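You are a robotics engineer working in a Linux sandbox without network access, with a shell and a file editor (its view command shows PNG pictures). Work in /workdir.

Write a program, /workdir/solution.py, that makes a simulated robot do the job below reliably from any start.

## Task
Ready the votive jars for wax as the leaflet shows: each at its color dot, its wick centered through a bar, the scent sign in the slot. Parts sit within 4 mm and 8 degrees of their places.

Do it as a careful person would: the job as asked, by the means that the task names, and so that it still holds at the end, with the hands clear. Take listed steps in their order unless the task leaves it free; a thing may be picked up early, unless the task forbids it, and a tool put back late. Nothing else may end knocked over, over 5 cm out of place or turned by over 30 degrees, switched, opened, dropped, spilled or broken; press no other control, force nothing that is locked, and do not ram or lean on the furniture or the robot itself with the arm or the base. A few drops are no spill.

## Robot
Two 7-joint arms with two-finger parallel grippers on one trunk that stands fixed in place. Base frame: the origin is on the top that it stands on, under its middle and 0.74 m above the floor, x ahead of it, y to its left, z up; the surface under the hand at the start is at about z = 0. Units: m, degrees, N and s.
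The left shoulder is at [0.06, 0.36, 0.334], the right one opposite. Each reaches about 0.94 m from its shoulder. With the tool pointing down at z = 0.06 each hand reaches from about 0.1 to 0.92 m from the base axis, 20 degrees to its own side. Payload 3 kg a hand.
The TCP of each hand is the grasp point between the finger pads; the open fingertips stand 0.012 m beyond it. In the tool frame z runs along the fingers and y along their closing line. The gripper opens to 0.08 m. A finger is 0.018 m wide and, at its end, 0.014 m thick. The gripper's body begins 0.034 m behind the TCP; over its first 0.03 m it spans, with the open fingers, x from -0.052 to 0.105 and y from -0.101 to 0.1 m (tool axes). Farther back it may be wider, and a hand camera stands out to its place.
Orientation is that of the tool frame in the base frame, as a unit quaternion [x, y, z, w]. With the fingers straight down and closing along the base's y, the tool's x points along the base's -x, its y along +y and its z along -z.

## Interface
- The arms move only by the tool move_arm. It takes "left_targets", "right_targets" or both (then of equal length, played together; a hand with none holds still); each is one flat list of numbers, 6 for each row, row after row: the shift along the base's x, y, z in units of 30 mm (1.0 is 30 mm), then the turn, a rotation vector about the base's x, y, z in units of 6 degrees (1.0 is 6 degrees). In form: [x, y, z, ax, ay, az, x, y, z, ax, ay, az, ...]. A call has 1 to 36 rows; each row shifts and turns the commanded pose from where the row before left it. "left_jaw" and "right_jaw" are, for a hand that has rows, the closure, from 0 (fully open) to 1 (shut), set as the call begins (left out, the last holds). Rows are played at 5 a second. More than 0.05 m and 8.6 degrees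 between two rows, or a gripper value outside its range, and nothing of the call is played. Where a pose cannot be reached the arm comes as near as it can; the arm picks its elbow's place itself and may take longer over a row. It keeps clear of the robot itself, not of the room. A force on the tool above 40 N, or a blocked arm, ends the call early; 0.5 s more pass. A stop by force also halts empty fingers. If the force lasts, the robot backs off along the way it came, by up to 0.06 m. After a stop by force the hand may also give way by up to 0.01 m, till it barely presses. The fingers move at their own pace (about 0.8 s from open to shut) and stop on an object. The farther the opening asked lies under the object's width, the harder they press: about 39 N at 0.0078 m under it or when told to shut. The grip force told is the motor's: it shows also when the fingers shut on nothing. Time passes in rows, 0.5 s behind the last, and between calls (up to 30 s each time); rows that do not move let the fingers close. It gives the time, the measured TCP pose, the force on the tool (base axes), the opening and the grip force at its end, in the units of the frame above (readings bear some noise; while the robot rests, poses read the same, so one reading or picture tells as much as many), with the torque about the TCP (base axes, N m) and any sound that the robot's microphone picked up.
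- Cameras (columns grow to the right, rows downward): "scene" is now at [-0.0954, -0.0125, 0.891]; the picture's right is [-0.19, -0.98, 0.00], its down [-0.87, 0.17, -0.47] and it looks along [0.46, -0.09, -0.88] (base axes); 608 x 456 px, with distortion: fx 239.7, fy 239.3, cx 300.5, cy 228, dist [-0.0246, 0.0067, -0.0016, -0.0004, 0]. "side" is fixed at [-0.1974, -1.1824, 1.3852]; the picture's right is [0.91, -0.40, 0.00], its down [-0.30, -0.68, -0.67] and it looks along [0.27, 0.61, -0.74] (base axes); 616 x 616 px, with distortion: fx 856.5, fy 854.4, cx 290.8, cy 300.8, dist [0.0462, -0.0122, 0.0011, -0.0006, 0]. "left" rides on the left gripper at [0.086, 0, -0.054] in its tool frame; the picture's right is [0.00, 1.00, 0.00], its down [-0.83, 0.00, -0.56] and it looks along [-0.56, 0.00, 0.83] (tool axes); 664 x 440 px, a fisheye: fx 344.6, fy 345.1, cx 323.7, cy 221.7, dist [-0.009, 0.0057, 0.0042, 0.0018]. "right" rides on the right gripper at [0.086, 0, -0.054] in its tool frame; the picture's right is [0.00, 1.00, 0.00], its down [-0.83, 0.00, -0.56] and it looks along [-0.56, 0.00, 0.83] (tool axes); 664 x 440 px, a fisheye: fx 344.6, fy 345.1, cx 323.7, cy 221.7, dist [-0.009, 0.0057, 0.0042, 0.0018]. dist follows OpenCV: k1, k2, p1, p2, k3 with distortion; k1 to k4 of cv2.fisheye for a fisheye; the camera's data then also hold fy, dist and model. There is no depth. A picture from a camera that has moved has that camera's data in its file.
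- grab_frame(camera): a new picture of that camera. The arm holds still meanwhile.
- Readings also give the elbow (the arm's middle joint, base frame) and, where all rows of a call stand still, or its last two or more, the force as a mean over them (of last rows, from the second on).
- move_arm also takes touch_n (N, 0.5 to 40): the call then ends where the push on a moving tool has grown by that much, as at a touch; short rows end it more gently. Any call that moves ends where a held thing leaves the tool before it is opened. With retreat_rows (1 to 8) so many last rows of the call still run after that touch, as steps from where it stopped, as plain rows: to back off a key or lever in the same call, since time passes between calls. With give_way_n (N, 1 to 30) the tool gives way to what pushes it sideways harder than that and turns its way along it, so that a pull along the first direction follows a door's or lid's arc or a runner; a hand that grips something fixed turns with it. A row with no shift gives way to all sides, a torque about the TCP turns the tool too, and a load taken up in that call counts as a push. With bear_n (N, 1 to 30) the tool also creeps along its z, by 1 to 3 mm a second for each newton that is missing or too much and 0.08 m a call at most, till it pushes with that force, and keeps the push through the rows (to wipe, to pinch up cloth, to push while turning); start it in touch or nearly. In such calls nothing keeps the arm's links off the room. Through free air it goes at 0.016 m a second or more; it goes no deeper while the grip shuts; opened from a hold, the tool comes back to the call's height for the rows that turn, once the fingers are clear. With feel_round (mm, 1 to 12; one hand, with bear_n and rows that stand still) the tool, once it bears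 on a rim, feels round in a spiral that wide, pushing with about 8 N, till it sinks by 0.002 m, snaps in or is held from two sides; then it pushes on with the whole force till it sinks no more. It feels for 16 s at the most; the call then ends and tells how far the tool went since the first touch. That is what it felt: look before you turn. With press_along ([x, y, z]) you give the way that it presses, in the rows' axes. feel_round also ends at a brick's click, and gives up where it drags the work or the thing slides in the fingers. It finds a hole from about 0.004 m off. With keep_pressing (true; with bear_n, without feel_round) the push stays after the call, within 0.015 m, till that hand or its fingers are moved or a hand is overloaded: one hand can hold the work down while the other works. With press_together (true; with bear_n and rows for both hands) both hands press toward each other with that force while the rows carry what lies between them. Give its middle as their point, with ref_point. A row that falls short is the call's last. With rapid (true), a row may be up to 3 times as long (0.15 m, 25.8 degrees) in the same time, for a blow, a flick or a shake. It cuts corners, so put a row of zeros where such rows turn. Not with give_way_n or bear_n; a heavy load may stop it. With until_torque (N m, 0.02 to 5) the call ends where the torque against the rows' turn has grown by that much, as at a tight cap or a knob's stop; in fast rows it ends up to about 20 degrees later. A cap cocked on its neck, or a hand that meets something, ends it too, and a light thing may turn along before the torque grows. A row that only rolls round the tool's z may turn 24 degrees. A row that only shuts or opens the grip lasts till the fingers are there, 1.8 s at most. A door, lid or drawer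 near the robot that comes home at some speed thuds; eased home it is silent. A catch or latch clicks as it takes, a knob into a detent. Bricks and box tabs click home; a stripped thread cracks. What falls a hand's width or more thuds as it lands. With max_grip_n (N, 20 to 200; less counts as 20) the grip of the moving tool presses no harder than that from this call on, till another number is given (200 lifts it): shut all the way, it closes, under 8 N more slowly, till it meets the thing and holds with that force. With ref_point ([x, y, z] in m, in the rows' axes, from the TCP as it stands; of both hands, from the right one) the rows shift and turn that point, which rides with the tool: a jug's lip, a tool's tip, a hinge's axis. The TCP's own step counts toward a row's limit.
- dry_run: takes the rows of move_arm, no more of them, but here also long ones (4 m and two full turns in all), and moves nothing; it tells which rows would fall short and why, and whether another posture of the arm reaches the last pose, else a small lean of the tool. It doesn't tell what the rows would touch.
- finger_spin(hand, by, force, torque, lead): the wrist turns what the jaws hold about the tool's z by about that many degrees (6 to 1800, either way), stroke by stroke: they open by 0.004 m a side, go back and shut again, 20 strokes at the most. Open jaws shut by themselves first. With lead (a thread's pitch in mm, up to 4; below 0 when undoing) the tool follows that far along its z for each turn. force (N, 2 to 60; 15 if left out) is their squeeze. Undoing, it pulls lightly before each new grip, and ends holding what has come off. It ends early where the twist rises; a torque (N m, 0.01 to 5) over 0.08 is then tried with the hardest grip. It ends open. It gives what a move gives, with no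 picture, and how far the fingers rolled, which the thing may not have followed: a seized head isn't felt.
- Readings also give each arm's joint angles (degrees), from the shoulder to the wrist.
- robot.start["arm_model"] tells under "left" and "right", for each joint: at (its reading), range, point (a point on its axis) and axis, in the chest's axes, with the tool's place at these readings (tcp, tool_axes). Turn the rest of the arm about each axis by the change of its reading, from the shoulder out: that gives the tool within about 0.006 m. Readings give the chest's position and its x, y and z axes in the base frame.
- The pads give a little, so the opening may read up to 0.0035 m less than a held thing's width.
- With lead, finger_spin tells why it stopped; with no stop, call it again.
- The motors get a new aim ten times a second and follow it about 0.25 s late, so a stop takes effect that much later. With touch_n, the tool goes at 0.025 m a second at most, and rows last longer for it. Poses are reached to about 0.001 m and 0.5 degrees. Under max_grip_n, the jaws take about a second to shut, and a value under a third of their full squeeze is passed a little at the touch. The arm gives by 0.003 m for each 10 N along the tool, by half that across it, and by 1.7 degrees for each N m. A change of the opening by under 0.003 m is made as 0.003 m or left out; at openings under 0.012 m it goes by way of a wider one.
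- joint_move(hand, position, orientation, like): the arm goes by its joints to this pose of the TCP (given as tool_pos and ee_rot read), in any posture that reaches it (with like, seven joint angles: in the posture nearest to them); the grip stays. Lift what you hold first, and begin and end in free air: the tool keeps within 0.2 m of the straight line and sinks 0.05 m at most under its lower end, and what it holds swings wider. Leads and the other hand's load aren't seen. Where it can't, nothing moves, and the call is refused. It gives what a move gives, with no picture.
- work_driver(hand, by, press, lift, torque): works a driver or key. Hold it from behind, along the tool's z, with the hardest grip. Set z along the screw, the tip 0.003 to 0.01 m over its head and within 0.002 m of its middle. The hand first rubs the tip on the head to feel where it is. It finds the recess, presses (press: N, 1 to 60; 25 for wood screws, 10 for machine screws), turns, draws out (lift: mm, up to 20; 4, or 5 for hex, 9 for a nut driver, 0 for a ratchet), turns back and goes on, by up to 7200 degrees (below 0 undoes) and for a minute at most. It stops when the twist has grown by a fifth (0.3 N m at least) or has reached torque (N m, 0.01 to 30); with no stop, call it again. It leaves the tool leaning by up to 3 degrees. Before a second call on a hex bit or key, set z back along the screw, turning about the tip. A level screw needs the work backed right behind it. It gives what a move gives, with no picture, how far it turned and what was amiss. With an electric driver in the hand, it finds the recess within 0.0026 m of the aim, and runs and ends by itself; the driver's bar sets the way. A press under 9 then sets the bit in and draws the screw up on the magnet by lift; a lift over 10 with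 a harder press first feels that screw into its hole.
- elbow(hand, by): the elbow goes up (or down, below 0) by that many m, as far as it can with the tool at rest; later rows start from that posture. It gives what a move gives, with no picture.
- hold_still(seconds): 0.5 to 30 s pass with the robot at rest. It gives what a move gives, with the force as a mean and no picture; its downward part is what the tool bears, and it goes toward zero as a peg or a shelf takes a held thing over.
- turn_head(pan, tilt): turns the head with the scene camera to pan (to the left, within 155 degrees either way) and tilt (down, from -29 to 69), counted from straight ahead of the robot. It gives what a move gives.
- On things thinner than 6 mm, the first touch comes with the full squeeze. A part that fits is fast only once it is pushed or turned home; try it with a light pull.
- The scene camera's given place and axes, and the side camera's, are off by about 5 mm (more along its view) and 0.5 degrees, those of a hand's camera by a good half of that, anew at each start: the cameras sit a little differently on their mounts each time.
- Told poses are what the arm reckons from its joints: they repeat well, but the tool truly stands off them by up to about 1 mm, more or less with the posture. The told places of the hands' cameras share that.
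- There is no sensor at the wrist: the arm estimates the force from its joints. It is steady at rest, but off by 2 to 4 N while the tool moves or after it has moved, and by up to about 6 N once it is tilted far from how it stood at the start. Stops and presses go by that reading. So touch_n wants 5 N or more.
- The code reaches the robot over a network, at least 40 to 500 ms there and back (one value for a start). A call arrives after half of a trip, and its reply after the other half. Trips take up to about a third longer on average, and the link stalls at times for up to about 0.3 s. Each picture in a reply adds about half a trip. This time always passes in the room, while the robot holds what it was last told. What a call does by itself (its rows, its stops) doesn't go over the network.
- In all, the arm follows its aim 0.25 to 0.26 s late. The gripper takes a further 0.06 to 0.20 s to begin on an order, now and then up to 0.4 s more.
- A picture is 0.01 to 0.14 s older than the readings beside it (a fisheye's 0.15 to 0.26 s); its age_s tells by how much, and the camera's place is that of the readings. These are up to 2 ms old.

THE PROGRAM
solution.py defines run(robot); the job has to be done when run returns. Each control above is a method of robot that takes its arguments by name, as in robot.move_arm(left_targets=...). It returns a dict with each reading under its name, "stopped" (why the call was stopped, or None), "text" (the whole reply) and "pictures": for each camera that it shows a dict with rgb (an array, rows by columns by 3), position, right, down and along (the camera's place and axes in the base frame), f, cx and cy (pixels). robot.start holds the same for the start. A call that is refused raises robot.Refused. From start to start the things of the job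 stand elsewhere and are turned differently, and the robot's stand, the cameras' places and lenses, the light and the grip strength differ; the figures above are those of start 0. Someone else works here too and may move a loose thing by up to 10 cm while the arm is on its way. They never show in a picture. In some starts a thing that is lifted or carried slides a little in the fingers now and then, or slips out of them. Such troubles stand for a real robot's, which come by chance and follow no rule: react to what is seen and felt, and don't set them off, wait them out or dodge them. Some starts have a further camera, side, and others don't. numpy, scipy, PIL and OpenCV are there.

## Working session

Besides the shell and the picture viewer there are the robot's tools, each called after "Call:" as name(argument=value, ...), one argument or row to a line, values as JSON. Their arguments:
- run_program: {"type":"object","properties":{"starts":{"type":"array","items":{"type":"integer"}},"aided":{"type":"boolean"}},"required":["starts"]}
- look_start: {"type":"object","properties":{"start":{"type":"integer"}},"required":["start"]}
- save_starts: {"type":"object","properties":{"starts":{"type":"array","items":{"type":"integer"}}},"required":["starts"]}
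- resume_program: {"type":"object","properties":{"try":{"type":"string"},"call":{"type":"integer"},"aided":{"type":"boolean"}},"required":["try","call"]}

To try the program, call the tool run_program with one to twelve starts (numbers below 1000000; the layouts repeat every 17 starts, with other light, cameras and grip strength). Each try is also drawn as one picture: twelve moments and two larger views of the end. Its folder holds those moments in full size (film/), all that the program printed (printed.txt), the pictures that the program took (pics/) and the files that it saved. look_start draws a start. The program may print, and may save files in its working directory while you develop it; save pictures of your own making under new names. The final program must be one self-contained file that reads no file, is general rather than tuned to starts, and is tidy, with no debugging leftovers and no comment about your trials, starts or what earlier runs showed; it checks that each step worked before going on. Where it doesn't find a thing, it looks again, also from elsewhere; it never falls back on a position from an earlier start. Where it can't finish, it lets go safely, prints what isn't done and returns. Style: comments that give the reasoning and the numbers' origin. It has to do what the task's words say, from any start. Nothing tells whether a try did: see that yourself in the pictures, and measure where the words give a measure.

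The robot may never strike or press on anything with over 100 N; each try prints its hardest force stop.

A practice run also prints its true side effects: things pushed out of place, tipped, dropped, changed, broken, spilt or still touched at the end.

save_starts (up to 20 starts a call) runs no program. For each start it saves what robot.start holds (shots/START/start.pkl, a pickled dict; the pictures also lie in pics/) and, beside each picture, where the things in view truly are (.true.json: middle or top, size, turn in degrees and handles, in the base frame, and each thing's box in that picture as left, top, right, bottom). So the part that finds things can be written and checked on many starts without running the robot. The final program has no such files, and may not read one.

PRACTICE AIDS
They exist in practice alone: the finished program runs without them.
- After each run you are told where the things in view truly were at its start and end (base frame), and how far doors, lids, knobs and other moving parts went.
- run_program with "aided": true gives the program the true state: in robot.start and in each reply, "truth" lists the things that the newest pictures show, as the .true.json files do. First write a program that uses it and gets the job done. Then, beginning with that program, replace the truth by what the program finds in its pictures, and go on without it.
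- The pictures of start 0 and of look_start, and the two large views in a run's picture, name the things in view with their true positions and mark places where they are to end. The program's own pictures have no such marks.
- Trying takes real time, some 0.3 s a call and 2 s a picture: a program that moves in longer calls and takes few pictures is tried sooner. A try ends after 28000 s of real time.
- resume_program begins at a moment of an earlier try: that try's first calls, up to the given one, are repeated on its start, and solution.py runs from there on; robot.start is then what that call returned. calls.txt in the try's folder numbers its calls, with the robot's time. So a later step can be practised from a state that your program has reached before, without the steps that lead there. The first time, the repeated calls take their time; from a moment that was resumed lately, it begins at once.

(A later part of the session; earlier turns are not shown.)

```bash
cd /workdir; cat src/60_bench.py
```

```text
# ----------------------------------------------------------------------------
# The bench: what is known about the things, and looking for them
# ----------------------------------------------------------------------------

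class Thing:
    def __init__(self, shape, pose):
        self.shape, self.pose = shape, pose
        self.is_vouched = False     # seen just now from several sides
        self.is_doubtful = False    # it may have fallen, so it isn't sure which way up it is

    def solids(self):
        return placed(self.shape.solids, self.pose)

    @property
    def middle(self):
        return apply(self.pose, self.shape.middle)

    @property
    def points(self):
        return apply(self.pose, self.shape.outline[:, POINT])


# A pose of an arm's tool for looking at something, and the direction of that look.
Viewpoint = collections.namedtuple("Viewpoint", "merit arm pose ray")

STOCK = {**dict.fromkeys(JARS.values(), 1), BLOCK: 1, SIGN: 1, BAR: 3, WICK: 3}
TABLE = box((-2, 2), (-2, 2), (-1, 0))
# Where things may be that have not been seen. The leaflet is 0.27 m high.
ANY_PART = box((-2, 2), (-2, 2), (-1, PARTS_HEIGHT))
ANY_LEAFLET = box((0.42, 2), (-2, 2), (-1, 0.28))
# The tray is screwed to the table, so the room is told from it: the wall, and a shelf on that.
BACK_WALL = [box((0.42, 2), (-2, 2), (-1, 2)), box((0.27, 2), (-2, 2), (0.76, 2))]
# The leaflet and the supplies stand behind the parts. One that isn't found keeps its side shut.
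PROPS = {LEAFLET: box((0.1, 0.45), (-0.4, 0.4), (0, 0.28)),
         WAX_BOX: box((0.26, 0.45), (0.3, 0.9), (0, 0.15)),
         TIN: box((0.29, 0.45), (-0.9, -0.3), (0, 0.12))}


class Bench:
    def __init__(self, robot):
        self.robot, self.readings = robot, robot.start
        self.arms = [Arm(self, hand) for hand in HANDS]
        self.things, self.unseen = [], []
        self.tray, self.lost, self.ever_lost, self.shut_off = None, [], set(), []
        self.known_ys = [y for arm in self.arms for y in (arm.pose[1, 3], arm.model.shoulder[1])]

    def other(self, arm):
        return self.arms[1 - self.arms.index(arm)]

    def all(self, shape):
        return [thing for thing in self.things if thing.shape is shape]

    @contextlib.contextmanager
    def imagining(self, things):
        """For planning ahead: as if these were the things on the table."""
        real, self.things = self.things, things
        try:
            yield
        finally:
            self.things = real

    def solids(self, but=()):
        return [solid for thing in self.things if thing not in but for solid in thing.solids()]

    def surroundings(self, but=()):
        """Everything but the arms. The room beside the table is unknown, so the arms keep
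        within a hand's width and a bit of where things or the robot are known to stand."""
        sides = [box((-2, 2), (max(self.known_ys) + 0.21, 3), (-1, 2)),
                 box((-2, 2), (-3, min(self.known_ys) - 0.24), (-1, 2))]
        wall = placed(BACK_WALL, self.tray.pose if self.tray else shift(0.3))
        return ([TABLE] + wall + sides + self.unseen + self.shut_off
                + placed(HEAD_POST, np.eye(4), 0.008) + self.solids(but))

    def obstacles(self, arm, but=(), parked=False):
        """What an arm has to keep clear of, with the other arm as it stands or parked."""
        other = self.other(arm)
        links = other.parked_solids if parked else other.own_solids()
        return (self.surroundings([*but, arm.load]) + placed(links, np.eye(4), 0.012)
                + placed(other.model.pedestal, np.eye(4), 0.005))

    def look_from(self, arm, pose):
        """A view from that pose of the tool or a little above, or None where there is no way."""
        self.other(arm).park()
        for rise in (0, 0.06):
            with contextlib.suppress(NoWay):
                arm.travel(shift(z=rise) @ pose, 0.0)
                return arm.look()
        return None

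    def overview(self, arm, offset=0.0):
        """From 0.44 m a picture spans the table's middle, or one side's back, far or near part."""
        side = arm.model.shoulder[1]
        places = ((0.34, 0, 34), (0.34, 1.3 * side, -16), (0.36, 1.15 * side, 14), (0.33, side, 42))
        poses = [arm.pose_to_see((x, y - np.sign(side) * offset, 0.44), 0, 0, pitch)
                 for x, y, pitch in places]
        views = [self.look_from(arm, pose) for pose in poses]
        return [view for view in views if view]

    def clear_the_view(self):
        """Both hands go straight up, then to their parking places, the outer one first."""
        for arm in self.arms:
            arm.slide(shift(z=max(0, 0.32 - arm.pose[2, 3])) @ arm.pose)
        arms = sorted(self.arms, key=lambda arm: -abs(arm.pose[1, 3]))
        try:
            arms[0].park()
        except NoWay:
            arms.reverse()
            arms[0].park()
        arms[1].park()

    def find_tray(self, arm, views):
        for offset in (0.1, -0.1, None):
            fits = [fit for view in views for fit in search(TRAY, [view], [])]
            if fits or offset is None:
                break
            views = self.overview(arm, offset)
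        if not fits:
            raise Trouble("the tray was not found")
        self.tray = Thing(TRAY, max(fits, key=evidence).pose)
        self.things.append(self.tray)

    def calibrate(self, arm, views):
        """Finds how the camera truly sits on its hand, from views of the tray from all round."""
        middle = apply(self.tray.pose, (0, 0, TRAY_TOP))
        reach, inward = heading(middle - arm.model.shoulder), -np.sign(arm.model.shoulder[1])
        close = [self.look_from(arm, arm.pose_to_see(middle, 0.27, reach + inward * yaw, pitch))
                 for yaw, pitch in ((-60, 30), (0, 0), (60, 30), (120, 20))]
        views = views + [view for view in close if view]
        # The tray's known height keeps the camera's distance from trading against it.
        fit = fit_outline(TRAY, self.tray.pose, views, [], np.array([.01, .01, 1e-5, .05, .05, 3]),
                          reaches=(10, 7, 4, 3, 2, 2), camera=arm.camera)
        if fit.sharp < 0.7:
            raise Trouble(f"the {arm.hand} camera's views of the tray do not agree")
        self.tray.pose = shift(*fit.pose[:2, 3]) @ turn("z", heading(fit.pose[:3, 0]))
        return views

    def find_leaflet(self, views):
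        """It stands behind the tray and faces the robot."""
        poses = np.array([self.tray.pose @ shift(x, y) @ turn("z", yaw)
                          for x in np.arange(0.08, 0.3, 0.015) for y in np.arange(-0.24, 0.25, 0.03)
                          for yaw in range(-32, 33, 4)])
        patches = [Patches(view, LEAFLET.colour, self.solids()) for view in views]
        best = poses[np.argsort(-colour_scores(LEAFLET, poses, patches, 0.01))[:6]]
        slack = flat_slack(LEAFLET, best[0], 0.012, 3)
        fit = fit_outline(LEAFLET, climb(LEAFLET, best, patches, slack), views,
                          self.solids(), slack)
        if is_sure(fit):
            self.things.append(Thing(LEAFLET, fit.pose))
        return is_sure(fit)

    def find_supplies(self, views):
        for shape in (WAX_BOX, TIN):
            zone = PROPS[shape].at(self.tray.pose)
            fits = search(shape, views, self.solids(),
                          area=lambda points: zone.distance(points) < 0.1)
            self.things += [Thing(shape, fit.pose) for fit in fits]
        self.shut_off = [zone.at(self.tray.pose) for shape, zone in PROPS.items()
                         if not self.all(shape)]

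    def find_sign_in_block(self, views):
        for block in self.all(BLOCK):
            pose = block.pose @ shift(z=SIGN_IN_BLOCK)
            fit = fit_outline(SIGN, pose, views, self.solids(), np.array([1e-3] * 3 + [1, 1, 1]))
            if fit.sharp > 0.4 and fit.colour > 0.1:
                return [at_height_of(pose, fit)]
        return []

    def missing(self):
        return {shape: count - len(self.all(shape)) for shape, count in STOCK.items()
                if len(self.all(shape)) < count}

    def add(self, shape, fits, views):
        for fit in fits:
            pose = fit.pose
            if shape is SIGN:
                pose = SIGN.nearest(sprig_up(pose, views, self.solids()), SIGN_FACING)
            self.things.append(Thing(shape, pose))
            self.things[-1].is_doubtful = shape in self.ever_lost or pose[2, 2] < 0.95
            self.known_ys += [pose[1, 3]] if shape.grips else []
            note('found', self.things[-1], fit)

    def add_missing(self, views, near=None):
        """Looks for what is missing on the table and, near a point, in any attitude."""
        for shape, count in self.missing().items():
            fits = self.find_sign_in_block(views) if shape is SIGN else []
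            fits = fits or search(shape, views, self.solids() + self.shut_off, count)
            poor = [fit for fit in fits if fit.sharp < 0.8 and near is not None]
            self.add(shape, [fit for fit in fits if fit.sharp >= 0.8 or near is None], views)
            if near is not None and shape in self.missing():
                # It may lie on the tray, or in or behind a jar.
                masks = self.solids([self.tray, *self.jars()])
                walls = [solid for jar in self.jars() for solid in placed(JAR_WALL, jar.pose)]
                fallen = search_anyhow(shape, views, [TABLE, *masks, *walls, *self.tray.solids()],
                                       masks, near)
                self.add(shape, sorted(poor + fallen, key=evidence)[-1:], views)

    def survey(self):
        """Finds the tray and all that stands round it; returns the tray's pose and the views."""
        self.things, self.tray, self.unseen = [], None, [ANY_PART, ANY_LEAFLET]
        self.clear_the_view()
        views, close = [], []
        for arm in self.arms[::-1]:
            own = self.overview(arm)
            if not self.tray:
                self.find_tray(arm, own)
            views += own
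            if not self.all(LEAFLET) and self.find_leaflet(views):
                self.unseen = [ANY_PART]
            close += self.calibrate(arm, own)[len(own):]
        for leaflet in self.all(LEAFLET):
            leaflet.pose = fit_outline(LEAFLET, leaflet.pose, views + close, self.tray.solids(),
                                       flat_slack(LEAFLET, leaflet.pose, 0.01, 2)).pose
        self.find_supplies(views)
        self.add_missing(views)
        self.unseen = []
        return self.tray.pose, views + close

    def screens_of(self, thing):
        """What can hide a thing. One that is in a jar shows through the jar's mouth."""
        middles = np.array([solid.pose[:3, 3] for solid in thing.solids()])
        around = [jar for jar in self.jars()
                  if jar is not thing and jar.solids()[0].distance(middles).min() < 0]
        return self.solids([thing] + around) + [
            solid for jar in around for solid in placed(JAR_WALL, jar.pose)]

    def viewpoints(self, thing):
        """Poses of the arms from which a thing would show, with the other arm parked."""
        points, result = apply(thing.pose, thing.shape.outline[::3, POINT]), []
        screens = self.screens_of(thing) + HEAD_POST
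        screens += [solid for arm in self.arms for solid in arm.model.pedestal]
        for arm in self.arms:
            reach = heading(thing.middle - arm.model.shoulder)
            poses = np.array([arm.pose_to_see(thing.middle, distance, reach + yaw, pitch)
                              for distance in (0.24, 0.3, 0.37) for pitch in (-20, 0, 20, 40)
                              for yaw in range(-150, 151, 25)])
            ease, gaps = arm.judge(poses, HAND_BODY + fingers(0), self.obstacles(arm, parked=True))
            for index in np.flatnonzero((gaps > 0.02) & (ease > 0.2)):
                eye = (poses[index] @ arm.mount)[:3, 3]
                share = 1 - hidden_from(eye, points, screens).mean()
                merit = share - norm(eye - thing.middle) - 0.2 * (1 - ease[index])
                result.append(Viewpoint(merit, arm, poses[index], unit(thing.middle - eye)))
        return result

    def views_of(self, thing, count):
        """Views of a thing, or of where it was, from directions far apart."""
        viewpoints, views = self.viewpoints(thing), []

        def merit(point):
            angles = [angle_between(point.ray, thing.middle - view.pose[:3, 3]) for view in views]
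            effort = apart(point.pose, point.arm.pose)[0] + (not self.other(point.arm).is_parked)
            return point.merit + min(angles + [50]) / 60 - 0.3 * effort

        for _ in range(count):
            tries = (self.look_from(point.arm, point.pose)
                     for point in sorted(viewpoints, key=merit, reverse=True)[:6])
            views += map(self.trued, itertools.islice(filter(None, tries), 1))
        return views

    def refit(self, thing, views):
        """Fits a thing anew where it should be, and keeps the pose if the fit is sure."""
        shape, pose, solids = thing.shape, thing.pose, self.screens_of(thing)
        # What a view leaves open, such as a thin thing's distance, stays as it was known.
        fit = fit_outline(shape, pose, views, solids, flat_slack(shape, pose, 0.0015, 1.5),
                          reaches=(6, 4, 3, 2))
        note('', first := fit) if 0 else (first := fit)
        if fit.sharp < 0.85:
            moved_fit = follow(shape, pose, views, solids, flat_slack(shape, pose, 0.005, 5))
            moved_fit = settled(shape, likeliest(fit, moved_fit), views, solids)
            fit = moved_fit if quality(moved_fit) > 0.95 else fit
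        if is_sure(fit):
            thing.pose = shape.nearest(at_height_of(pose, fit).pose, pose)
        note('refit', thing, first, '' if fit is first else fit, '' if is_sure(fit) else 'GONE' if is_gone(fit) else 'UNSURE')
        return fit

    def lose(self, thing):
        self.things.remove(thing)
        self.lost.append(thing)
        self.ever_lost.add(thing.shape)

    def check(self, things, views, strict=False):
        """Refits the things that the views should show; tells whether none of them is lost.

        A thing is lost if it is plainly gone. With strict, any doubt is enough, unless
        it has just been seen from several sides.
        """
        count = len(self.lost)
        for thing in things:
            near = [view for view in views if norm(thing.middle - view.pose[:3, 3]) < 0.45]
            shows = near and rate(thing.shape, thing.pose, near, self.screens_of(thing)).points > 20
            must_show = strict and not thing.is_vouched
            if shows or must_show:
                fit = self.refit(thing, near or views)
                if not is_sure(fit) and (must_show or is_gone(fit)):
                    self.lose(thing)
        return len(self.lost) == count

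    def parts(self):
        return [thing for thing in self.things if thing.shape.grips]

    def jars(self):
        return [thing for thing in self.things if thing.shape in JARS.values()]

    def is_over_tray(self, point):
        return self.tray.solids()[0].distance(np.r_[point[:2], TRAY_TOP / 2]) < 0

    def on_table(self):
        return [thing for thing in self.parts() if not self.is_over_tray(thing.middle)]

    def tray_shift(self, view):
        """How the tray stands in a close view, against where the survey has it."""
        fit = fit_outline(TRAY, self.tray.pose, [view], self.solids([self.tray]),
                          np.array([0.001, 0.001, 0.0005, 0.05, 0.05, 0.1]))
        note('tray', fit, np.round((fit.pose - self.tray.pose)[:3, 3] * 1000, 1))
        is_clear = fit.sharp > 0.6 and fit.points > 25
        return fit.pose @ inverse(self.tray.pose) if is_clear else np.eye(4)

    def trued(self, view):
        """The view, placed by the tray in it, so that the arm's own error drops out."""
        back = inverse(self.tray_shift(view))
        view.told, view.screens = back @ view.told, placed(view.screens, back)
        return view

    def look_round(self, thing):
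        """Looks from four sides at a thing or its last place, for all that may have moved."""
        views = self.views_of(thing, 4)
        if not views:
            return
        self.check([other for other in self.parts() if norm(other.middle - thing.middle) < 0.2],
                   views)
        for each in list(self.lost):
            if each.shape in self.missing() and is_sure(self.refit(each, views)):
                each.is_vouched = True
                self.lost.remove(each)
                self.things.append(each)
        self.add_missing(views, thing.middle)

    def find_lost(self):
        """Looks for missing parts round where they were, then on the tray, then all over."""
        for arm in self.arms:
            arm.rise_clear()
        self.unseen = [ANY_PART]
        while self.lost:
            thing = self.lost[0]
            if thing.shape in self.missing():
                self.look_round(thing)
            self.lost = [each for each in self.lost if each is not thing]
        for offset in (0.12, None, -0.08, 0):
            if self.missing() and offset is None:
                self.look_round(self.tray)
            elif self.missing():
                self.add_missing([view for arm in self.arms for view in self.overview(arm, offset)])
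        self.unseen = []
```

```bash
cd /workdir; cat src/70_handling.py
```

```text
# ----------------------------------------------------------------------------
# Taking a thing and putting it down
# ----------------------------------------------------------------------------

RUN_UP = 0.008          # how far behind a thing the fingers come down to push it
FINGER_ROOM = 0.009     # the least by which open fingers are wider than the thing
# Where a thing is tried, in mm from its place along its own x and y, till it goes in.
TRIES = ((0, 0), (0, 0), (2, 0), (-2, 0), (0, 1.5), (0, -1.5))
# The slot is 1 mm wider than the sign, which is no more than the arm's scatter. So each try
# of the sign is a series of light dips, this many mm to its side.
DIPS = (0, 0.4, -0.4, 0.8, -0.8, 1.2, -1.2, 1.6, -1.6)
SEATED = 0.006          # after a touch the hand gives way by up to 4 mm; a rim is 10 mm higher

# A move of a thing to a goal: the arm, its tool's pose where it takes the thing, and the width
# held. With no width, the shut fingers push the thing along the table.
Plan = collections.namedtuple("Plan", "cost thing goal arm pick width")


def free_height(shape, pose, obstacles):
    """How far above a pose a thing is 0.01 m clear of all that it stands in or beside."""
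    heights = np.arange(0.01, 0.13, 0.002)
    gaps = clearance(np.array([shift(z=height) @ pose for height in heights]), shape.solids,
                     obstacles, 0.012)
    return heights[gaps < 0.0095].max(initial=0.008) + 0.002


def widest_opening(pose, width, obstacles):
    """Fingers that open wider forgive more, as far as there is room."""
    poses = np.array([pose @ shift(z=-HOVER * share) for share in (0, 0.3, 0.6, 1)])
    tightest = clearance(poses, fingers(width + FINGER_ROOM), obstacles, 0.004).min()
    for room in (0.022, 0.015):
        if clearance(poses, fingers(width + room), obstacles, 0.004).min() > tightest - 0.0005:
            return width + room
    return width + FINGER_ROOM


def grip_costs(arm, shape, pose, obstacles, wanted=True):
    """For each wanted grip and each spin of a thing at a pose: the cost and the tool's pose."""
    poses = pose @ shape.spins @ np.array([grip.pose for grip in shape.grips])[:, None]
    widths = np.array([grip.width for grip in shape.grips])
    costs = np.full(poses.shape[:2], np.inf)
    rise = free_height(shape, pose, obstacles)
    for width in np.unique(widths):
        index = (widths == width) & wanted
        costs[index] = arm.grade(poses[index].reshape(-1, 4, 4), width + FINGER_ROOM, obstacles,
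                                 rise).reshape(-1, len(shape.spins))
    # Other things being equal, the camera stays toward the shoulder, with the wrist unwound.
    outward = unit((pose[:3, 3] - arm.model.shoulder) * (1, 1, 0))
    return costs + 0.1 * (1 + poses[:, :, :3, 0] @ outward), poses


def between_pads(held, grip):
    """A thing's pose in the tool frame once the pads have squared and centred it."""
    pitch = heading((held[:3, :3] @ grip[:3, :3])[[2, 0], 2])
    return shift(*apply(held, grip[:3, 3]) * (1, 0, 1)) @ turn("y", pitch) @ inverse(grip)


def pushing_poses(thing, direction):
    """The tool's poses behind a flat thing: square to it, the shut fingers 2 mm off the table."""
    poses = tool_poses([(*thing.middle[:2], 0.002, heading(direction) + yaw, pitch, 0)
                        for yaw in range(0, 360, 90) for pitch in (0, -25, 25, -50, 50)])
    tips = apply(poses, np.concatenate([solid.pose[:3, 3] + solid.samples @ solid.pose[:3, :3].T
                                        for solid in fingers(0)[:2]])) - poses[:, None, :3, 3]
    back = ((thing.middle - thing.points) @ direction).max() + (tips @ direction).max(1) + RUN_UP
    poses[:, :3, 3] -= np.outer(back, direction) + np.outer(tips[:, :, 2].min(1), UP)
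    return poses


def way_down(rise):
    """A thing's poses, from its place, on the way down from just above the entry."""
    # The joints' friction sets the tool aside by up to 1 mm, alike all the way down.
    # So each short stretch measures it, and the next one makes up for it.
    # The last ones are for a thing that sits higher in the fingers than it seemed.
    return [shift(z=height) for height in (rise - 0.004, rise - 0.007, -0.002, -0.007, -0.02)]


def way_into_slot(end, lean):
    """The sign's poses on its way into a slot that has no chamfer and 1 mm to spare at each end.

    Leaning, it has the corner under the fingers go in first, well inside the slot, while the
    other stays 1.5 mm or more over the rim. The first is pushed to the slot's end, and from
    0.5 mm short of that the other is sure to fit.
    """
    corner, rim = shift(end * SIGN_LENGTH / 2), TRAY_TOP - SLOT_FLOOR
    dipped = rim - np.clip(SIGN_LENGTH * math.sin(math.radians(lean)) - 0.0015, 0.004, 0.007)
    inside, pushed, home = (-0.003, 0.003, 0.0025) if lean else (0, 0, 0)
    steps = ((inside, rim + 0.007, lean), (inside, rim + 0.004, lean), (inside, dipped, lean),
             (pushed, dipped, lean), (home, rim - 0.008, 0), (home, -0.007, 0))
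    return np.array([shift(end * along, 0, height) @ corner @ turn("y", end * angle)
                     @ inverse(corner) for along, height, angle in steps])


class Handler:
    def __init__(self, bench):
        self.bench = bench
        self.failed_picks = []

    def plans(self, things, goals, crowd=()):
        """The ways to move one of these things of a kind to one of the goals, best first.

        The crowd are further solids that may stand round when the thing is taken.
        """
        bench, shape, plans = self.bench, things[0].shape, []
        own_costs = np.array([grip.cost for grip in shape.grips])
        for arm in bench.arms:
            picks = {thing: grip_costs(arm, shape, thing.pose,
                                       [*bench.obstacles(arm, [thing], parked=True), *crowd])
                     for thing in things}
            wanted = np.any([np.isfinite(costs) for costs, _ in picks.values()], (0, 2))
            obstacles = bench.obstacles(arm, things, parked=True)
            # Changing arms takes time, since the other one has to make way.
            extra = own_costs + (0 if bench.other(arm).is_parked else 0.4)
            for goal in goals if wanted.any() else []:
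                placing, _ = grip_costs(arm, shape, goal, obstacles, wanted)
                placing = np.min([np.roll(placing, -spin, 1) + cost
                                  for spin, cost in enumerate(shape.spin_costs)], 0)
                for thing, (picking, poses) in picks.items():
                    costs = extra[:, None] + picking + placing + self.mistrust(poses)
                    plans += [Plan(costs[i].min(), thing, goal, arm, poses[i, costs[i].argmin()],
                                   shape.grips[i].width)
                              for i in np.argsort(costs.min(1))[:2] if np.isfinite(costs[i].min())]
        return sorted(plans, key=lambda plan: plan.cost)

    def mistrust(self, poses):
        """What has just gone wrong is tried again only when there is little else."""
        return sum(1.5 * (norm((poses - pick)[..., :3, 3]) < 0.02)
                   * (np.abs(poses - pick)[..., :3, :3].max((-1, -2)) < 0.4)
                   for pick in self.failed_picks)

    def taking_cost(self, thing):
        return min(grip_costs(arm, thing.shape, thing.pose,
                              self.bench.obstacles(arm, [thing], parked=True))[0].min()
                   for arm in self.bench.arms)

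    def ways_to_push(self, thing):
        """Pushes of a thing that lies on the table, toward a place where a hand can take it."""
        bench, shape, plans = self.bench, thing.shape, []
        heights = thing.points[:, 2]
        if shape not in (BAR, SIGN) or heights.min() > 0.004 or heights.max() > 0.04:
            return []
        lengths = np.array([0, 0.015, 0.03, 0.05, 0.07, 0.09, 0.115, 0.14, 0.17, 0.2])
        with bench.imagining([each for each in bench.things if each is not thing]):
            for side in range(0, 360, 90):
                direction = turn("z", heading(thing.pose[:3, 0]) + side)[:3, 0]
                way = np.array([shift(*length * direction) for length in lengths])
                gaps = clearance(way @ thing.pose, shape.solids, bench.surroundings()[1:], 0.005)
                way = way[np.minimum.accumulate(gaps) > gaps[0] - 0.001]
                onward = [self.taking_cost(Thing(shape, step @ thing.pose)) + 10 * length
                          for step, length in zip(way, lengths)]
                last, poses = np.argmin(onward), pushing_poses(thing, direction)
                for arm in bench.arms if last else []:
                    obstacles = bench.obstacles(arm, parked=True)
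                    costs = np.maximum.accumulate([arm.grade(step @ poses, 0, obstacles, 0)
                                                   for step in way[:last + 1]])
                    costs += onward[last] + np.abs(poses[:, 2, 0]) + self.mistrust(poses)
                    # Where the hand can't go all the way in one posture, it goes a part.
                    plans += [Plan(costs[end].min() + 30 * (lengths[last] - lengths[end]), thing,
                                   way[end] @ thing.pose, arm, poses[costs[end].argmin()], 0)
                              for end in range(1, last + 1) if np.isfinite(costs[end].min())]
        return sorted(plans, key=lambda plan: plan.cost)

    def table_goals(self, thing, rests, avoid=()):
        """Poses of a thing at the roomiest places on the table, near ones preferred."""
        bench, goals = self.bench, []
        grid = np.array([(x, y, 0.02) for x in np.arange(0.14, 0.6, 0.02)
                         for y in np.arange(min(bench.known_ys), max(bench.known_ys), 0.02)])
        solids = bench.surroundings([thing])[1:] + [
            solid for arm in bench.arms for solid in arm.model.pedestal]
        room = np.min([solid.distance(grid) for solid in solids], 0)
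        merit = np.minimum(room, 0.13) - 0.1 * norm(grid - thing.middle)
        merit[(room < 0.065) | (norm(grid - thing.middle) < 0.04)] = -np.inf
        for other in avoid:
            merit[norm(grid - other.middle) < 0.2] = -np.inf
        for _ in range(6):
            if np.isinf(merit.max()):
                break
            spot = grid[merit.argmax()]
            merit[norm(grid - spot) < 0.09] = -np.inf
            for rest in rests:
                centred = shift(*-apply(rest.pose, thing.shape.middle)[:2]) @ rest.pose
                goals += [shift(*spot[:2]) @ turn("z", yaw) @ centred
                          for yaw in range(0, rest.period or 1, 45)]
        return goals

    def move(self, plans):
        """Carries out the first of the plans for which the arm has a way; tells if it had one."""
        for plan in plans[:8]:
            note('plan', plan.thing.shape.name, round(plan.cost, 2), plan.arm.hand, states_of(plan.pick)[0], '->', plan.goal[:3, 3])
            self.failed_picks.append(plan.pick)
            try:
                taken = self.take(plan) if plan.width else self.push(plan)
            except NoWay as e:
                note('noway', e)
                continue
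            if taken:
                self.put(plan.arm, plan.goal)
                self.failed_picks.pop()
            return True
        return False

    def push(self, plan):
        bench, arm, thing = self.bench, plan.arm, plan.thing
        planned, way = thing.pose, (plan.goal - thing.pose)[:3, 3]
        bench.other(arm).park()
        arm.travel(plan.pick @ shift(z=-HOVER), 0.0)
        if not (bench.check([thing], [arm.look()], strict=True)
                and thing.shape.error(thing.pose, planned)[0] < 0.004):
            return
        arm.slide(plan.pick, 0.006, touch_n=TOUCH)
        if apart(arm.pose, plan.pick)[0] < 0.003:
            arm.slide(shift(*way + RUN_UP * unit(way)) @ plan.pick, 0.005, touch_n=TOUCH)
            thing.pose, thing.is_vouched = plan.goal, False
        arm.slide(arm.pose @ shift(z=-HOVER), 0.012)
        bench.check([thing], [arm.look()], strict=True)

    def take(self, plan):
        """Takes the thing up. Returns False if it was not as the plan has it."""
        bench, arm, thing = self.bench, plan.arm, plan.thing
        shape, planned = thing.shape, thing.pose
        grip = inverse(planned) @ plan.pick
        bench.other(arm).park()
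        obstacles = bench.obstacles(arm, [thing])
        rise = free_height(shape, planned, obstacles)
        arm.travel(plan.pick @ shift(z=-HOVER), widest_opening(plan.pick, plan.width, obstacles))
        if not arm.reaches(np.array([plan.pick, shift(z=rise) @ plan.pick])):
            raise NoWay(f"the {arm.hand} arm would fall short of the {shape.name}")
        for back in (HOVER, 0):
            view = arm.look()
            others = [other for other in bench.on_table() if back and other is not thing]
            seen = [bench.check([thing], [view], strict=back > 0), bench.check(others, [view])]
            distance, angle = shape.error(thing.pose, planned)
            if not all(seen) or distance > 0.006 or angle > 8:
                return False
            pick = shape.nearest(thing.pose, planned) @ grip
            if apart(arm.pose, pick @ shift(z=-back))[0] > 0.002:
                arm.slide(pick @ shift(z=-back))
            if back:
                arm.way_out = arm.pose
                if arm.slide(pick, 0.006, touch_n=TOUCH) and apart(arm.pose, pick)[0] > 0.005:
                    bench.lose(thing)
                    raise Trouble(f"the fingers met something on their way to the {shape.name}")
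        # Bar and sign may be held far off their middles; glass and wax get the lightest grip.
        arm.set_fingers(0, max_grip_n=200 if shape in (BAR, SIGN) else 20)
        arm.load, arm.width, arm.source = thing, plan.width, thing.pose
        for each in bench.things:
            each.is_vouched = False
        arm.grip = between_pads(inverse(arm.pose) @ shape.nearest(thing.pose, planned), grip)
        note('held', arm.grip @ grip, arm.opening)
        if not arm.holds():
            raise Trouble(f"the fingers shut to {1000 * arm.opening:.0f} mm on the {shape.name}")
        arm.way_out = None
        arm.slide(shift(z=rise) @ arm.pose, 0.006)
        self.see_load(arm)
        return True

    def see_load(self, arm):
        """Looks how the thing sits in the fingers; returns the view and how far it has slid."""
        thing = arm.load
        if thing.shape is SIGN:
            # Right over a slot, the dark sign's end can't be told from the dark slot's.
            asides = arm.pose @ [shift(y=-0.009), shift(y=0.009)]
            _, gaps = arm.judge(asides, arm.carried(), self.bench.obstacles(arm))
            if gaps.max() > 0.002:
                arm.slide(asides[gaps.argmax()])
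        view = arm.look()
        if not arm.holds():
            raise Trouble(f"the {thing.shape.name} slipped out of the fingers")
        expected = arm.pose @ arm.grip
        fit = fit_held(thing.shape, expected, arm.pose, view, self.bench.solids([thing]))
        thing.pose = thing.shape.nearest(fit.pose, expected)
        note('load', thing, fit, 'SLID' if thing.shape.error(thing.pose, expected)[0] > .002 else '', inverse(arm.pose) @ thing.pose @ inverse(arm.grip), round(arm.opening, 4))
        arm.grip = inverse(arm.pose) @ thing.pose
        return view, thing.shape.error(thing.pose, expected)

    def bring_over(self, arm, goal):
        """Carries the load to just above the goal; returns the goal as turned, and the height."""
        shape = arm.load.shape
        obstacles = self.bench.obstacles(arm)
        rise = free_height(shape, goal, obstacles)
        poses = goal @ shape.spins @ inverse(arm.grip)
        costs = arm.grade(poses, arm.width + FINGER_ROOM, obstacles, rise, planning=False)
        costs += shape.spin_costs + [apart(pose, arm.pose)[1] / 300 for pose in poses]
        for index in np.argsort(costs)[:min(4, np.isfinite(costs).sum())]:
            with contextlib.suppress(NoWay):
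                arm.travel(shift(z=rise) @ poses[index])
                return goal @ shape.spins[index], rise
        raise NoWay(f"the {shape.name} can't be brought to its place as it is held")

    def work_into_slot(self, arm, aim):
        to_tool = inverse(arm.grip)
        # Edge-on, a turn of several degrees in the fingers can escape the camera.
        for lean in (10, 7, 4, 0):
            track = aim @ way_into_slot(np.sign(to_tool[0, 3]) or 1, lean)
            ease, gaps = arm.judge(track[:-1] @ to_tool, HAND_BODY, self.bench.obstacles(arm))
            if gaps.min() > 0.001 and ease.min() > -0.1:
                break
        note('lean', lean, ease.min(), gaps.min())
        for dip in DIPS:
            poses = track @ shift(y=dip / 1000) @ to_tool
            if arm.feel_down(poses[:3]):
                # A corner is in. The way goes on from where the slot's end stops it.
                arm.feel_down(poses[3:4])
                shortfall = (arm.pose - poses[3])[:3, 3] @ aim[:3, 0]
                note('shortfall', round(shortfall * 1000, 1))
                arm.feel_down(shift(*shortfall * aim[:3, 0]) @ poses[4:])
                return
            arm.slide(shift(z=0.005) @ arm.pose)
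            if not arm.holds():
                return

    def lower(self, arm, aim, rise):
        """Lowers the load till it touches; returns by how much it stays above its aim."""
        arm.way_out = shift(z=rise) @ aim @ inverse(arm.grip)
        if arm.load.shape is SIGN and self.bench.is_over_tray(aim[:3, 3]):
            self.work_into_slot(arm, aim)
        else:
            arm.feel_down(way_down(rise) @ aim @ inverse(arm.grip))
        return (arm.pose @ arm.grip - aim)[2, 3]

    def put(self, arm, goal):
        bench, thing = self.bench, arm.load
        for count, offset in enumerate(TRIES):
            for _ in range(4):
                aim, rise = self.bring_over(arm, goal)
                view, (distance, angle) = self.see_load(arm)
                if distance < 0.003 and angle < 3:
                    break
            as_seen = bench.tray_shift(view) @ aim if bench.is_over_tray(aim[:3, 3]) else aim
            short = self.lower(arm, as_seen @ shift(*0.001 * np.array(offset)), rise)
            # A wick or a bar can be caught only 35 mm or more up, so less than
            # that is a slide in the fingers, which the camera may miss.
            is_down = short < (0.02 if thing.shape in (WICK, BAR) else SEATED)
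            if is_down and thing.shape is WICK and short > 0.002 and not count:
                # Its tab is then farther along the line of sight, and may have missed the
                # well in the jar's floor. Let go on that well's rim, the wick would tip.
                arm.grip = inverse(arm.pose) @ shift(z=0.001 - short) @ arm.pose @ arm.grip
                note('rehang', short)
            elif is_down or not arm.holds():
                break
            arm.come_out()
        else:
            raise Trouble(f"the {thing.shape.name} stops {1000 * short:.0f} mm above its place")
        if short > 0.001 and arm.holds():
            arm.slide(shift(z=-min(short, 0.003)) @ arm.pose, 0.002)
        self.let_go(arm)
        thing.pose, view = aim, bench.trued(arm.look())
        bench.check([thing], [view], strict=True)
        bench.check([other for other in bench.parts() if other is not thing
                     and norm(other.middle - thing.middle) < 0.04], [view])

    def feel_mouth(self, jar):
        """A glass jar looks much alike from both ends, so shut fingers feel which one is up."""
        bench = self.bench
        # The tips, 0.012 m beyond the TCP, are sent 0.01 m deep; half of that shows a mouth.
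        poses = tool_poses([(*jar.middle + (JAR_HEIGHT / 2 + 0.002) * UP, yaw, 0, 0)
                            for yaw in range(0, 360, 15)])
        costs = [(cost, arm, pose) for arm in bench.arms for cost, pose in zip(
            arm.grade(poses, 0, bench.obstacles(arm, [jar], parked=True), 0), poses)]
        cost, arm, pose = min(costs, key=lambda each: each[0])
        if np.isinf(cost):
            return
        bench.other(arm).park()
        arm.travel(pose @ shift(z=-HOVER), 0.0)
        if bench.check([jar], [arm.look()], strict=True):
            arm.way_out = arm.pose
            arm.feel_down([shift(*(jar.middle - pose[:3, 3])[:2]) @ pose])
            is_open = (arm.pose - pose)[2, 3] < 0.005
            arm.come_out()
            if is_open != (jar.pose[2, 2] > 0):
                jar.pose = jar.pose @ shift(z=JAR_HEIGHT) @ turn("y", 180)
            jar.is_doubtful = not is_open
            note('mouth', jar, is_open)

    def let_go(self, arm):
        thing, obstacles = arm.load, self.bench.obstacles(arm)
        thing.pose, arm.load = arm.pose @ arm.grip, None
        arm.set_fingers(widest_opening(arm.pose, arm.width, obstacles))
        arm.way_out = arm.pose @ shift(z=-HOVER)
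        arm.come_out()

    def set_down(self, arm):
        """Lowers what the fingers still hold onto whatever is below, and lets go."""
        thing = arm.load
        if not thing:
            return
        if arm.holds():
            arm.slide(shift(z=-arm.pose[2, 3]) @ arm.pose, 0.004, touch_n=TOUCH)
        self.let_go(arm)
        # It is sought below where it left the fingers.
        thing.pose = shift(z=-thing.pose[2, 3]) @ thing.pose
        self.bench.lose(thing)

    def empty_hand(self, arm):
        """Puts a load on a free place, else where it came from, else down where it is."""
        if arm.holds():
            arm.come_out()
            rests = sorted(arm.load.shape.rests, key=lambda rest: rest.steps)
            goals = [goal for rest in rests for goal in self.table_goals(arm.load, [rest])]
            for goal in goals + [arm.source]:
                with contextlib.suppress(NoWay):
                    self.put(arm, goal)
                    return
        self.set_down(arm)
```

```bash
cd /workdir; cat src/80_job.py; cat dev/k3.py; cat dev/final.py; cat dev/build.sh; cat dev/e7.py; cat dev/ed.py
```

```text
# ----------------------------------------------------------------------------
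# The job
# ----------------------------------------------------------------------------

MOST_STEPS, MOST_TROUBLES = 40, 10      # ten steps and a last look do it when all goes well
RIGHTING = 4                            # a cost; an easy move costs under 1, a tight one about 3

STAGES = {**dict.fromkeys(JARS.values(), 0), WICK: 1, BAR: 2, SIGN: 3}     # the leaflet's order

Seat = collections.namedtuple("Seat", "name shape pose stage")


def seats_on(tray, views):
    """The leaflet's steps: jars at their dots, a wick in each, a bar over each, the sign."""
    ys = RECESS_SPACING * np.array([1, 0, -1])
    dots = apply(tray, [(DOT_X, y, TRAY_TOP) for y in ys])
    shown = [(view, view.project(dots)) for view in views]
    votes = {colour: sum(view.inside(pixels) * sample(view.maps[colour], pixels)
                         for view, pixels in shown) for colour in COLOURS}
    colours = max(itertools.permutations(COLOURS),
                  key=lambda order: sum(votes[colour][i] for i, colour in enumerate(order)))
    seats = []
    for colour, y in zip(colours, ys):
        jar = tray @ shift(0, y, RECESS_FLOOR)
        seats += [Seat(f"{colour} jar at its dot", JARS[colour], jar, 0),
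                  Seat(f"wick in the {colour} jar", WICK, jar @ shift(z=JAR_FLOOR), 1),
                  Seat(f"bar on the {colour} jar", BAR, jar @ shift(z=JAR_HEIGHT - BAR_NOTCH), 2)]
    slot = tray @ shift(SLOT_X, 0, SLOT_FLOOR) @ SIGN_FACING
    return sorted(seats + [Seat("sign in the slot", SIGN, slot, 3)], key=lambda seat: seat.stage)


class Job:
    def __init__(self, robot):
        self.bench = Bench(robot)
        self.handler = Handler(self.bench)
        self.seats, self.foreseen_things = [], []
        self.mishaps = (Trouble, robot.Refused)

    def occupant(self, seat):
        for thing in self.bench.all(seat.shape):
            distance, angle = seat.shape.error(thing.pose, seat.pose)
            if distance < 0.003 and angle < 6:
                return thing
        return None

    def open_seats(self):
        return [seat for seat in self.seats if not self.occupant(seat)]

    def loose(self, shape):
        seated = [self.occupant(seat) for seat in self.seats]
        return [thing for thing in self.bench.all(shape) if thing not in seated]

    def goals(self, shape):
        """The open seats for a shape or, while none is open, all of them."""
        return ([seat.pose for seat in self.open_seats() if seat.shape is shape]
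                or [seat.pose for seat in self.seats if seat.shape is shape])

    def ways_to_seat(self, things, crowd=()):
        """What has fallen over is better stood up first, to be taken anew with a surer grip."""
        shape = things[0].shape
        plans = [plan._replace(cost=plan.cost + RIGHTING * shape.rest_of(plan.thing.pose).steps)
                 for plan in self.handler.plans(things, self.goals(shape), crowd)]
        return sorted(plans, key=lambda plan: plan.cost)

    def ways_to_rest(self, thing, steps, avoid=()):
        """Moves to a free place on the table, to lie so many regrips from the usual way."""
        rests = [rest for rest in thing.shape.rests if rest.steps == steps]
        return self.handler.plans([thing], self.handler.table_goals(thing, rests, avoid))

    def later_cost(self, shape, pose):
        """What it will cost to seat a thing from a pose, if it is the last of its stage."""
        stage = STAGES[shape]
        gone = [seat.shape for seat in self.seats if seat.stage <= stage]
        things = [thing for thing in self.bench.things if thing.shape not in gone]
        things += [Thing(seat.shape, seat.pose) for seat in self.seats if seat.stage < stage]
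        crowd = [solid for seat in self.seats if seat.stage == stage
                 for solid in placed(seat.shape.solids, seat.pose)]
        with self.bench.imagining(things):
            plans = self.ways_to_seat([Thing(shape, pose)], crowd)
        return plans[0].cost if plans else np.inf

    def onward_cost(self, thing, pose):
        """What it will cost to go on with a thing that has been set aside to a pose."""
        shape, steps = thing.shape, thing.shape.rest_of(pose).steps
        with self.bench.imagining([each for each in self.bench.things if each is not thing]):
            plans = self.ways_to_rest(Thing(shape, pose), steps - 1) if steps else []
            return plans[0].cost + steps if plans else self.later_cost(shape, pose)

    def ways_aside(self, thing, avoid=()):
        """Moves to a free place on the table that bring a thing nearer to its seat."""
        for steps in range(thing.shape.rest_of(thing.pose).steps + 1):
            plans, onward = self.ways_to_rest(thing, steps, avoid), {}
            for plan in plans:
                # Planning onward is slow, so it ends once there are a few good places.
                if id(plan.goal) not in onward and np.isfinite([*onward.values()]).sum() < 4:
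                    onward[id(plan.goal)] = self.onward_cost(thing, plan.goal)
            plans = [plan._replace(cost=plan.cost + onward[id(plan.goal)]) for plan in plans
                     if np.isfinite(onward.get(id(plan.goal), np.inf))]
            if plans:
                return sorted(plans, key=lambda plan: plan.cost)
        return []

    def over(self, shape, pose):
        """The parts that a shape would meet on its way straight up from a pose."""
        poses = np.array([shift(z=height) @ pose for height in np.arange(0, 0.1, 0.008)])
        return [thing for thing in self.bench.parts()
                if clearance(poses, shape.solids, thing.solids(), 0.01).min() < 0.002]

    def in_the_way(self, seat):
        """The parts that are in or over a seat, apart from those that it rests on."""
        below = [self.occupant(other) for other in self.seats if other.stage < seat.stage]
        return [thing for thing in self.over(seat.shape, seat.pose) if thing not in below]

    def burden(self, thing):
        """The parts that are in or on a thing, and would come up with it."""
        return [other for other in self.over(thing.shape, thing.pose)
                if STAGES[other.shape] > STAGES[thing.shape]
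                and other.middle[2] > thing.middle[2] - 0.005]

    def hemming(self, thing):
        """As few parts as have to go before a hand can get at a thing; None if that won't do."""
        def is_free(gone):
            with self.bench.imagining([each for each in self.bench.things if each not in gone]):
                return (np.isfinite(self.handler.taking_cost(thing))
                        or self.handler.ways_to_push(thing))

        gone = [] if is_free([]) else [other for other in self.bench.parts() if other is not thing]
        if not is_free(gone):
            return None
        # What lies lowest in a stack is the most work to move, so it is the first to be spared.
        for other in sorted(gone, key=lambda other: (STAGES[other.shape],
                                                     -norm(other.middle - thing.middle))):
            fewer = [each for each in gone if each is not other]
            gone = fewer if is_free(fewer) else gone
        return gone + [each for other in gone + [thing] for each in self.burden(other)
                       if each is not thing]

    def ways_to_free(self, thing):
        """Moves that set a thing aside, or push it out, or take away what hems it in."""
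        hemming = self.hemming(thing)
        if hemming == []:
            return self.ways_aside(thing) or self.handler.ways_to_push(thing)
        tries = (self.ways_aside(other, [thing])
                 for other in hemming or [] if not self.burden(other))
        return next(filter(None, tries), [])

    def ways_ahead(self, stage):
        """What the hand could hardly get at beside the filled tray is moved while it can."""
        for shape in dict.fromkeys(seat.shape for seat in self.open_seats()):
            for thing in self.loose(shape):
                if thing in self.foreseen_things:
                    continue
                cost, is_due = self.later_cost(shape, thing.pose), STAGES[shape] == stage
                if cost > 3: note('later', thing.shape.name, thing.middle, round(cost, 2))
                if np.isinf(cost):
                    plans = (is_due and self.ways_to_fill([thing])) or self.ways_to_free(thing)
                else:
                    plans = [plan for plan in self.ways_aside(thing) if plan.cost < cost
                             ] if cost > 4.5 and not is_due else []
                if plans:
                    return plans
                self.foreseen_things.append(thing)
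        return []

    def ways_to_fill(self, things):
        """Moves of one of these things of a kind to a seat that nothing else is in the way of."""
        blockers = {id(seat.pose): self.in_the_way(seat) for seat in self.open_seats()
                    if seat.shape is things[0].shape}
        return [plan for plan in self.ways_to_seat(things)
                if set(blockers[id(plan.goal)]) <= {plan.thing} and not self.burden(plan.thing)]

    def next_plans(self):
        """The moves that may come next, best first."""
        stage = self.open_seats()[0].stage
        plans = self.ways_ahead(stage)
        if plans:
            return plans
        seats = [seat for seat in self.open_seats() if seat.stage == stage]
        kinds = [self.loose(shape) for shape in dict.fromkeys(seat.shape for seat in seats)]
        plans = [plan for things in kinds if things for plan in self.ways_to_fill(things)]
        if plans and min(plan.cost for plan in plans) > RIGHTING:
            plans += [plan for thing in itertools.chain(*kinds)
                      if thing.shape.rest_of(thing.pose).steps for plan in self.ways_aside(thing)]
        # The topmost of what is in the way goes first.
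        hindering = sorted((thing for seat in seats for thing in self.in_the_way(seat)),
                           key=lambda thing: -thing.middle[2])
        for thing in itertools.chain(hindering, *kinds):
            plans = plans or self.ways_to_free(thing)
        return sorted(plans, key=lambda plan: plan.cost)

    def inspect(self):
        """Looks at the finished tray from several sides; tells whether all is still in place."""
        bench = self.bench
        views = bench.views_of(self.occupant(self.seats[-1]), 3)
        is_seen = bool(views) and bench.check(bench.parts(), views, strict=True)
        return is_seen and not self.open_seats()

    def step(self):
        """Does the next thing that is needed; tells whether the job is done."""
        bench = self.bench
        if not self.seats:
            self.seats = seats_on(*bench.survey())
            if bench.missing():
                bench.find_lost()
        for arm in bench.arms:
            if arm.load:
                self.handler.empty_hand(arm)
        if bench.lost or any(not self.loose(seat.shape) for seat in self.open_seats()[:1]):
            bench.find_lost()
        for jar in bench.jars():
            if jar.is_doubtful and abs(jar.pose[2, 2]) > 0.98:
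                with contextlib.suppress(NoWay):
                    self.handler.feel_mouth(jar)
        if not self.open_seats():
            return self.inspect()
        plans = self.next_plans()
        if not self.handler.move(plans):
            # What seems out of reach may have been seen wrongly, so it is looked for anew.
            seat = self.open_seats()[0]
            for thing in [plans[0].thing] if plans else self.loose(seat.shape):
                bench.lose(thing)
            raise Trouble(f"no way was found to put the {seat.name}")
        return False

    def work(self):
        troubles = 0
        for _ in range(MOST_STEPS):
            try:
                if self.step():
                    return
            except self.mishaps as trouble:
                note('TROUBLE', trouble)
                troubles += 1
                if troubles > MOST_TROUBLES:
                    raise
                print(f"Trying again, since {trouble}.")
        raise Trouble("too many moves were needed")

    def stand_clear(self):
        """Empties the hands and takes them away from the work."""
        for arm in sorted(self.bench.arms, key=lambda arm: arm.is_parked):
            try:
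                if arm.load:
                    self.handler.empty_hand(arm)
            except self.mishaps:
                self.handler.set_down(arm)
            with contextlib.suppress(*self.mishaps):
                arm.rise_clear()
                arm.park()


def run(robot):
    job = Job(robot)
    try:
        job.work()
    except Exception as reason:     # whatever went wrong, the hands have to let go safely
        print(f"Giving up, since {reason}.")
    job.stand_clear()
    undone = [seat.name for seat in job.open_seats()] if job.seats else ["all of the job"]
    print(f"Not done: {', '.join(undone)}." if undone else "The jars are ready for wax.")
import pickle,glob,numpy as np,sys
sys.path.insert(0,'/workdir/dev')
import final_v9 as S
from final_v9 import *
np.set_printoptions(suppress=True,linewidth=200,precision=1)
st=pickle.load(open('/workdir/shots/0/start.pkl','rb'))
class R: start=st
bench=Bench(R)
def fk(arm,q):
    m=arm.model.model; pose=shift(*arm.model.chest); P=[];A=[]
    for a,at,p,ax in zip(q,m['at'],m['point'],m['axis']):
        P.append(apply(pose,p)); A.append(pose[:3,:3]@ax)
        pose=pose@shift(*p)@nudge(np.r_[0,0,0,np.radians(a-at)*np.array(ax)])@shift(*-np.array(p))
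    T=pose@pose_of(m['tcp'],np.array(m['tool_axes']).T)
    return T,np.array(P),np.array(A)
def follow(arm,q,poses,W=np.ones(7),damp=1e-4):
    q=np.array(q,float); out=[]
    for G in poses:
        for _ in range(2):
            T,P,A=fk(arm,q)
            J=np.vstack([np.cross(A,T[:3,3]-P).T,A.T])
            e=np.r_[G[:3,3]-T[:3,3],Rotation.from_matrix(G[:3,:3]@T[:3,:3].T).as_rotvec()]
            q=q+np.degrees(W*(J.T@np.linalg.solve(J*W@J.T+damp*np.eye(6),e)))
        out.append(q)
    return np.array(out)
def path(arm,a,b): return arm._leg(arm._polar(a),arm._polar(b),0.01,2)
if __name__=='__main__':
    arm=bench.arms[1]
    far=tool_poses((0.236,0.276,0.2,0,15,0))[0]; mid=tool_poses((0.35,0,0.2,0,15,0))[0]; near=tool_poses((0.35,-0.4,0.2,0,15,0))[0]
    for q0,a,b,q1 in (([-0.5, -24.5, 0.4, 113.7, 0.1, 120.7, -0.3],arm.parking_pose,far,[39.1, 36.1, 38.3, 95.7, -8.1, 59.7, 77.2]),
        ([17.2, 62.3, 74.3, 93.1, -46.7, 72.2, 98.4],far,mid,[-38.4, 57.3, 91.1, 132.9, -48.4, 69.6, 84.1]),
        ([-32.4, 10.4, 80.6, 136.4, 1.1, 51.7, 47.8],mid,near,[-126.0, 50.0, 115.0, 159.3, -44.3, 73.7, 29.5]),
        ([-153.2, 29.2, 143.7, 162.0, -20.9, 59.6, 9.9],near,arm.parking_pose,[-128.7, 33.4, 143.4, 113.4, -8.8, 122.3, 21.0])):
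        print(follow(arm,q0,path(arm,a,b))[-1],q1)
    T,P,A=fk(bench.arms[0],[-143.5, 80.9, 72.7, 143.4, -85.3, 51.6, -33.5]); print(P*1000,A*100)
    print([ (apply(s.pose,s.samples)[:,1].max()+s.pad).round(3) for s in bench.arms[0].model.links([-143.5, 80.9, 72.7, 143.4, -85.3, 51.6, -33.5])])
import glob,re
s=''.join(open(f).read() for f in sorted(glob.glob('/workdir/src/*.py')))
L=[l for l in s.split('\n') if not re.match(r'\s*(if .*: )?note\(',l)]
s='\n'.join(L).replace('except NoWay as e:','except NoWay:')
assert 'note(' not in s
open('/workdir/solution.py','w').write(s); compile(s,'solution.py','exec')
print(len(L),'lines; long:',[i+1 for i,l in enumerate(s.split('\n')) if len(l)>100])
#!/bin/bash
cd /workdir; cat src/*.py dev/spy.py dev/e7.py > solution.py; python3 -c "import solution"
SPY=None; NOTES=[]
def fmt(x):
    if isinstance(x,Thing): return x.shape.name+' '+true_err(SPY.truth,x.shape,x.pose)
    if isinstance(x,Fit): return f's{x.sharp:.2f}c{x.colour:.2f}n{x.points}'
    if isinstance(x,np.ndarray) and x.shape==(4,4): return str(np.round(np.r_[x[:3,3]*1000,Rotation.from_matrix(x[:3,:3]).as_rotvec(degrees=True)],1))
    if isinstance(x,np.ndarray): return str(np.round(x,4))
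    return str(x)
def note(*a):
    NOTES.append(f"[{SPY.calls} p{len(SPY.log)-1} {SPY.last['clock']:.0f}s cpu{time.process_time():.0f}] "+' '.join(fmt(x) for x in a).replace('  ',' ').replace('  ',' '))
    SPY.tag=str(a[0])
def run(robot):
    global SPY,JOB
    np.set_printoptions(suppress=True,linewidth=200)
    SPY=Spy(robot); JOB=job=Job(SPY)
    try:
        try: job.work()
        except Trouble as e: note('TROUBLE final',e)
        note('END',[s.name for s in job.open_seats()])
        job.stand_clear()
    finally:
        open('notes.txt','w').write('\n'.join(NOTES)+'\n')
        pickle.dump(SPY.log,open('log.pkl','wb'))
def sub(p,pairs):
    p='/workdir/src/'+p; s=open(p).read()
    for a,b in pairs:
        if isinstance(a,tuple):
            i=s.index(a[0]); j=s.index(a[1],i) if a[1] else len(s); s=s[:i]+b+s[j:]
        else:
            assert s.count(a)==1,(p,a,s.count(a)); s=s.replace(a,b)
    open(p,'w').write(s)
```

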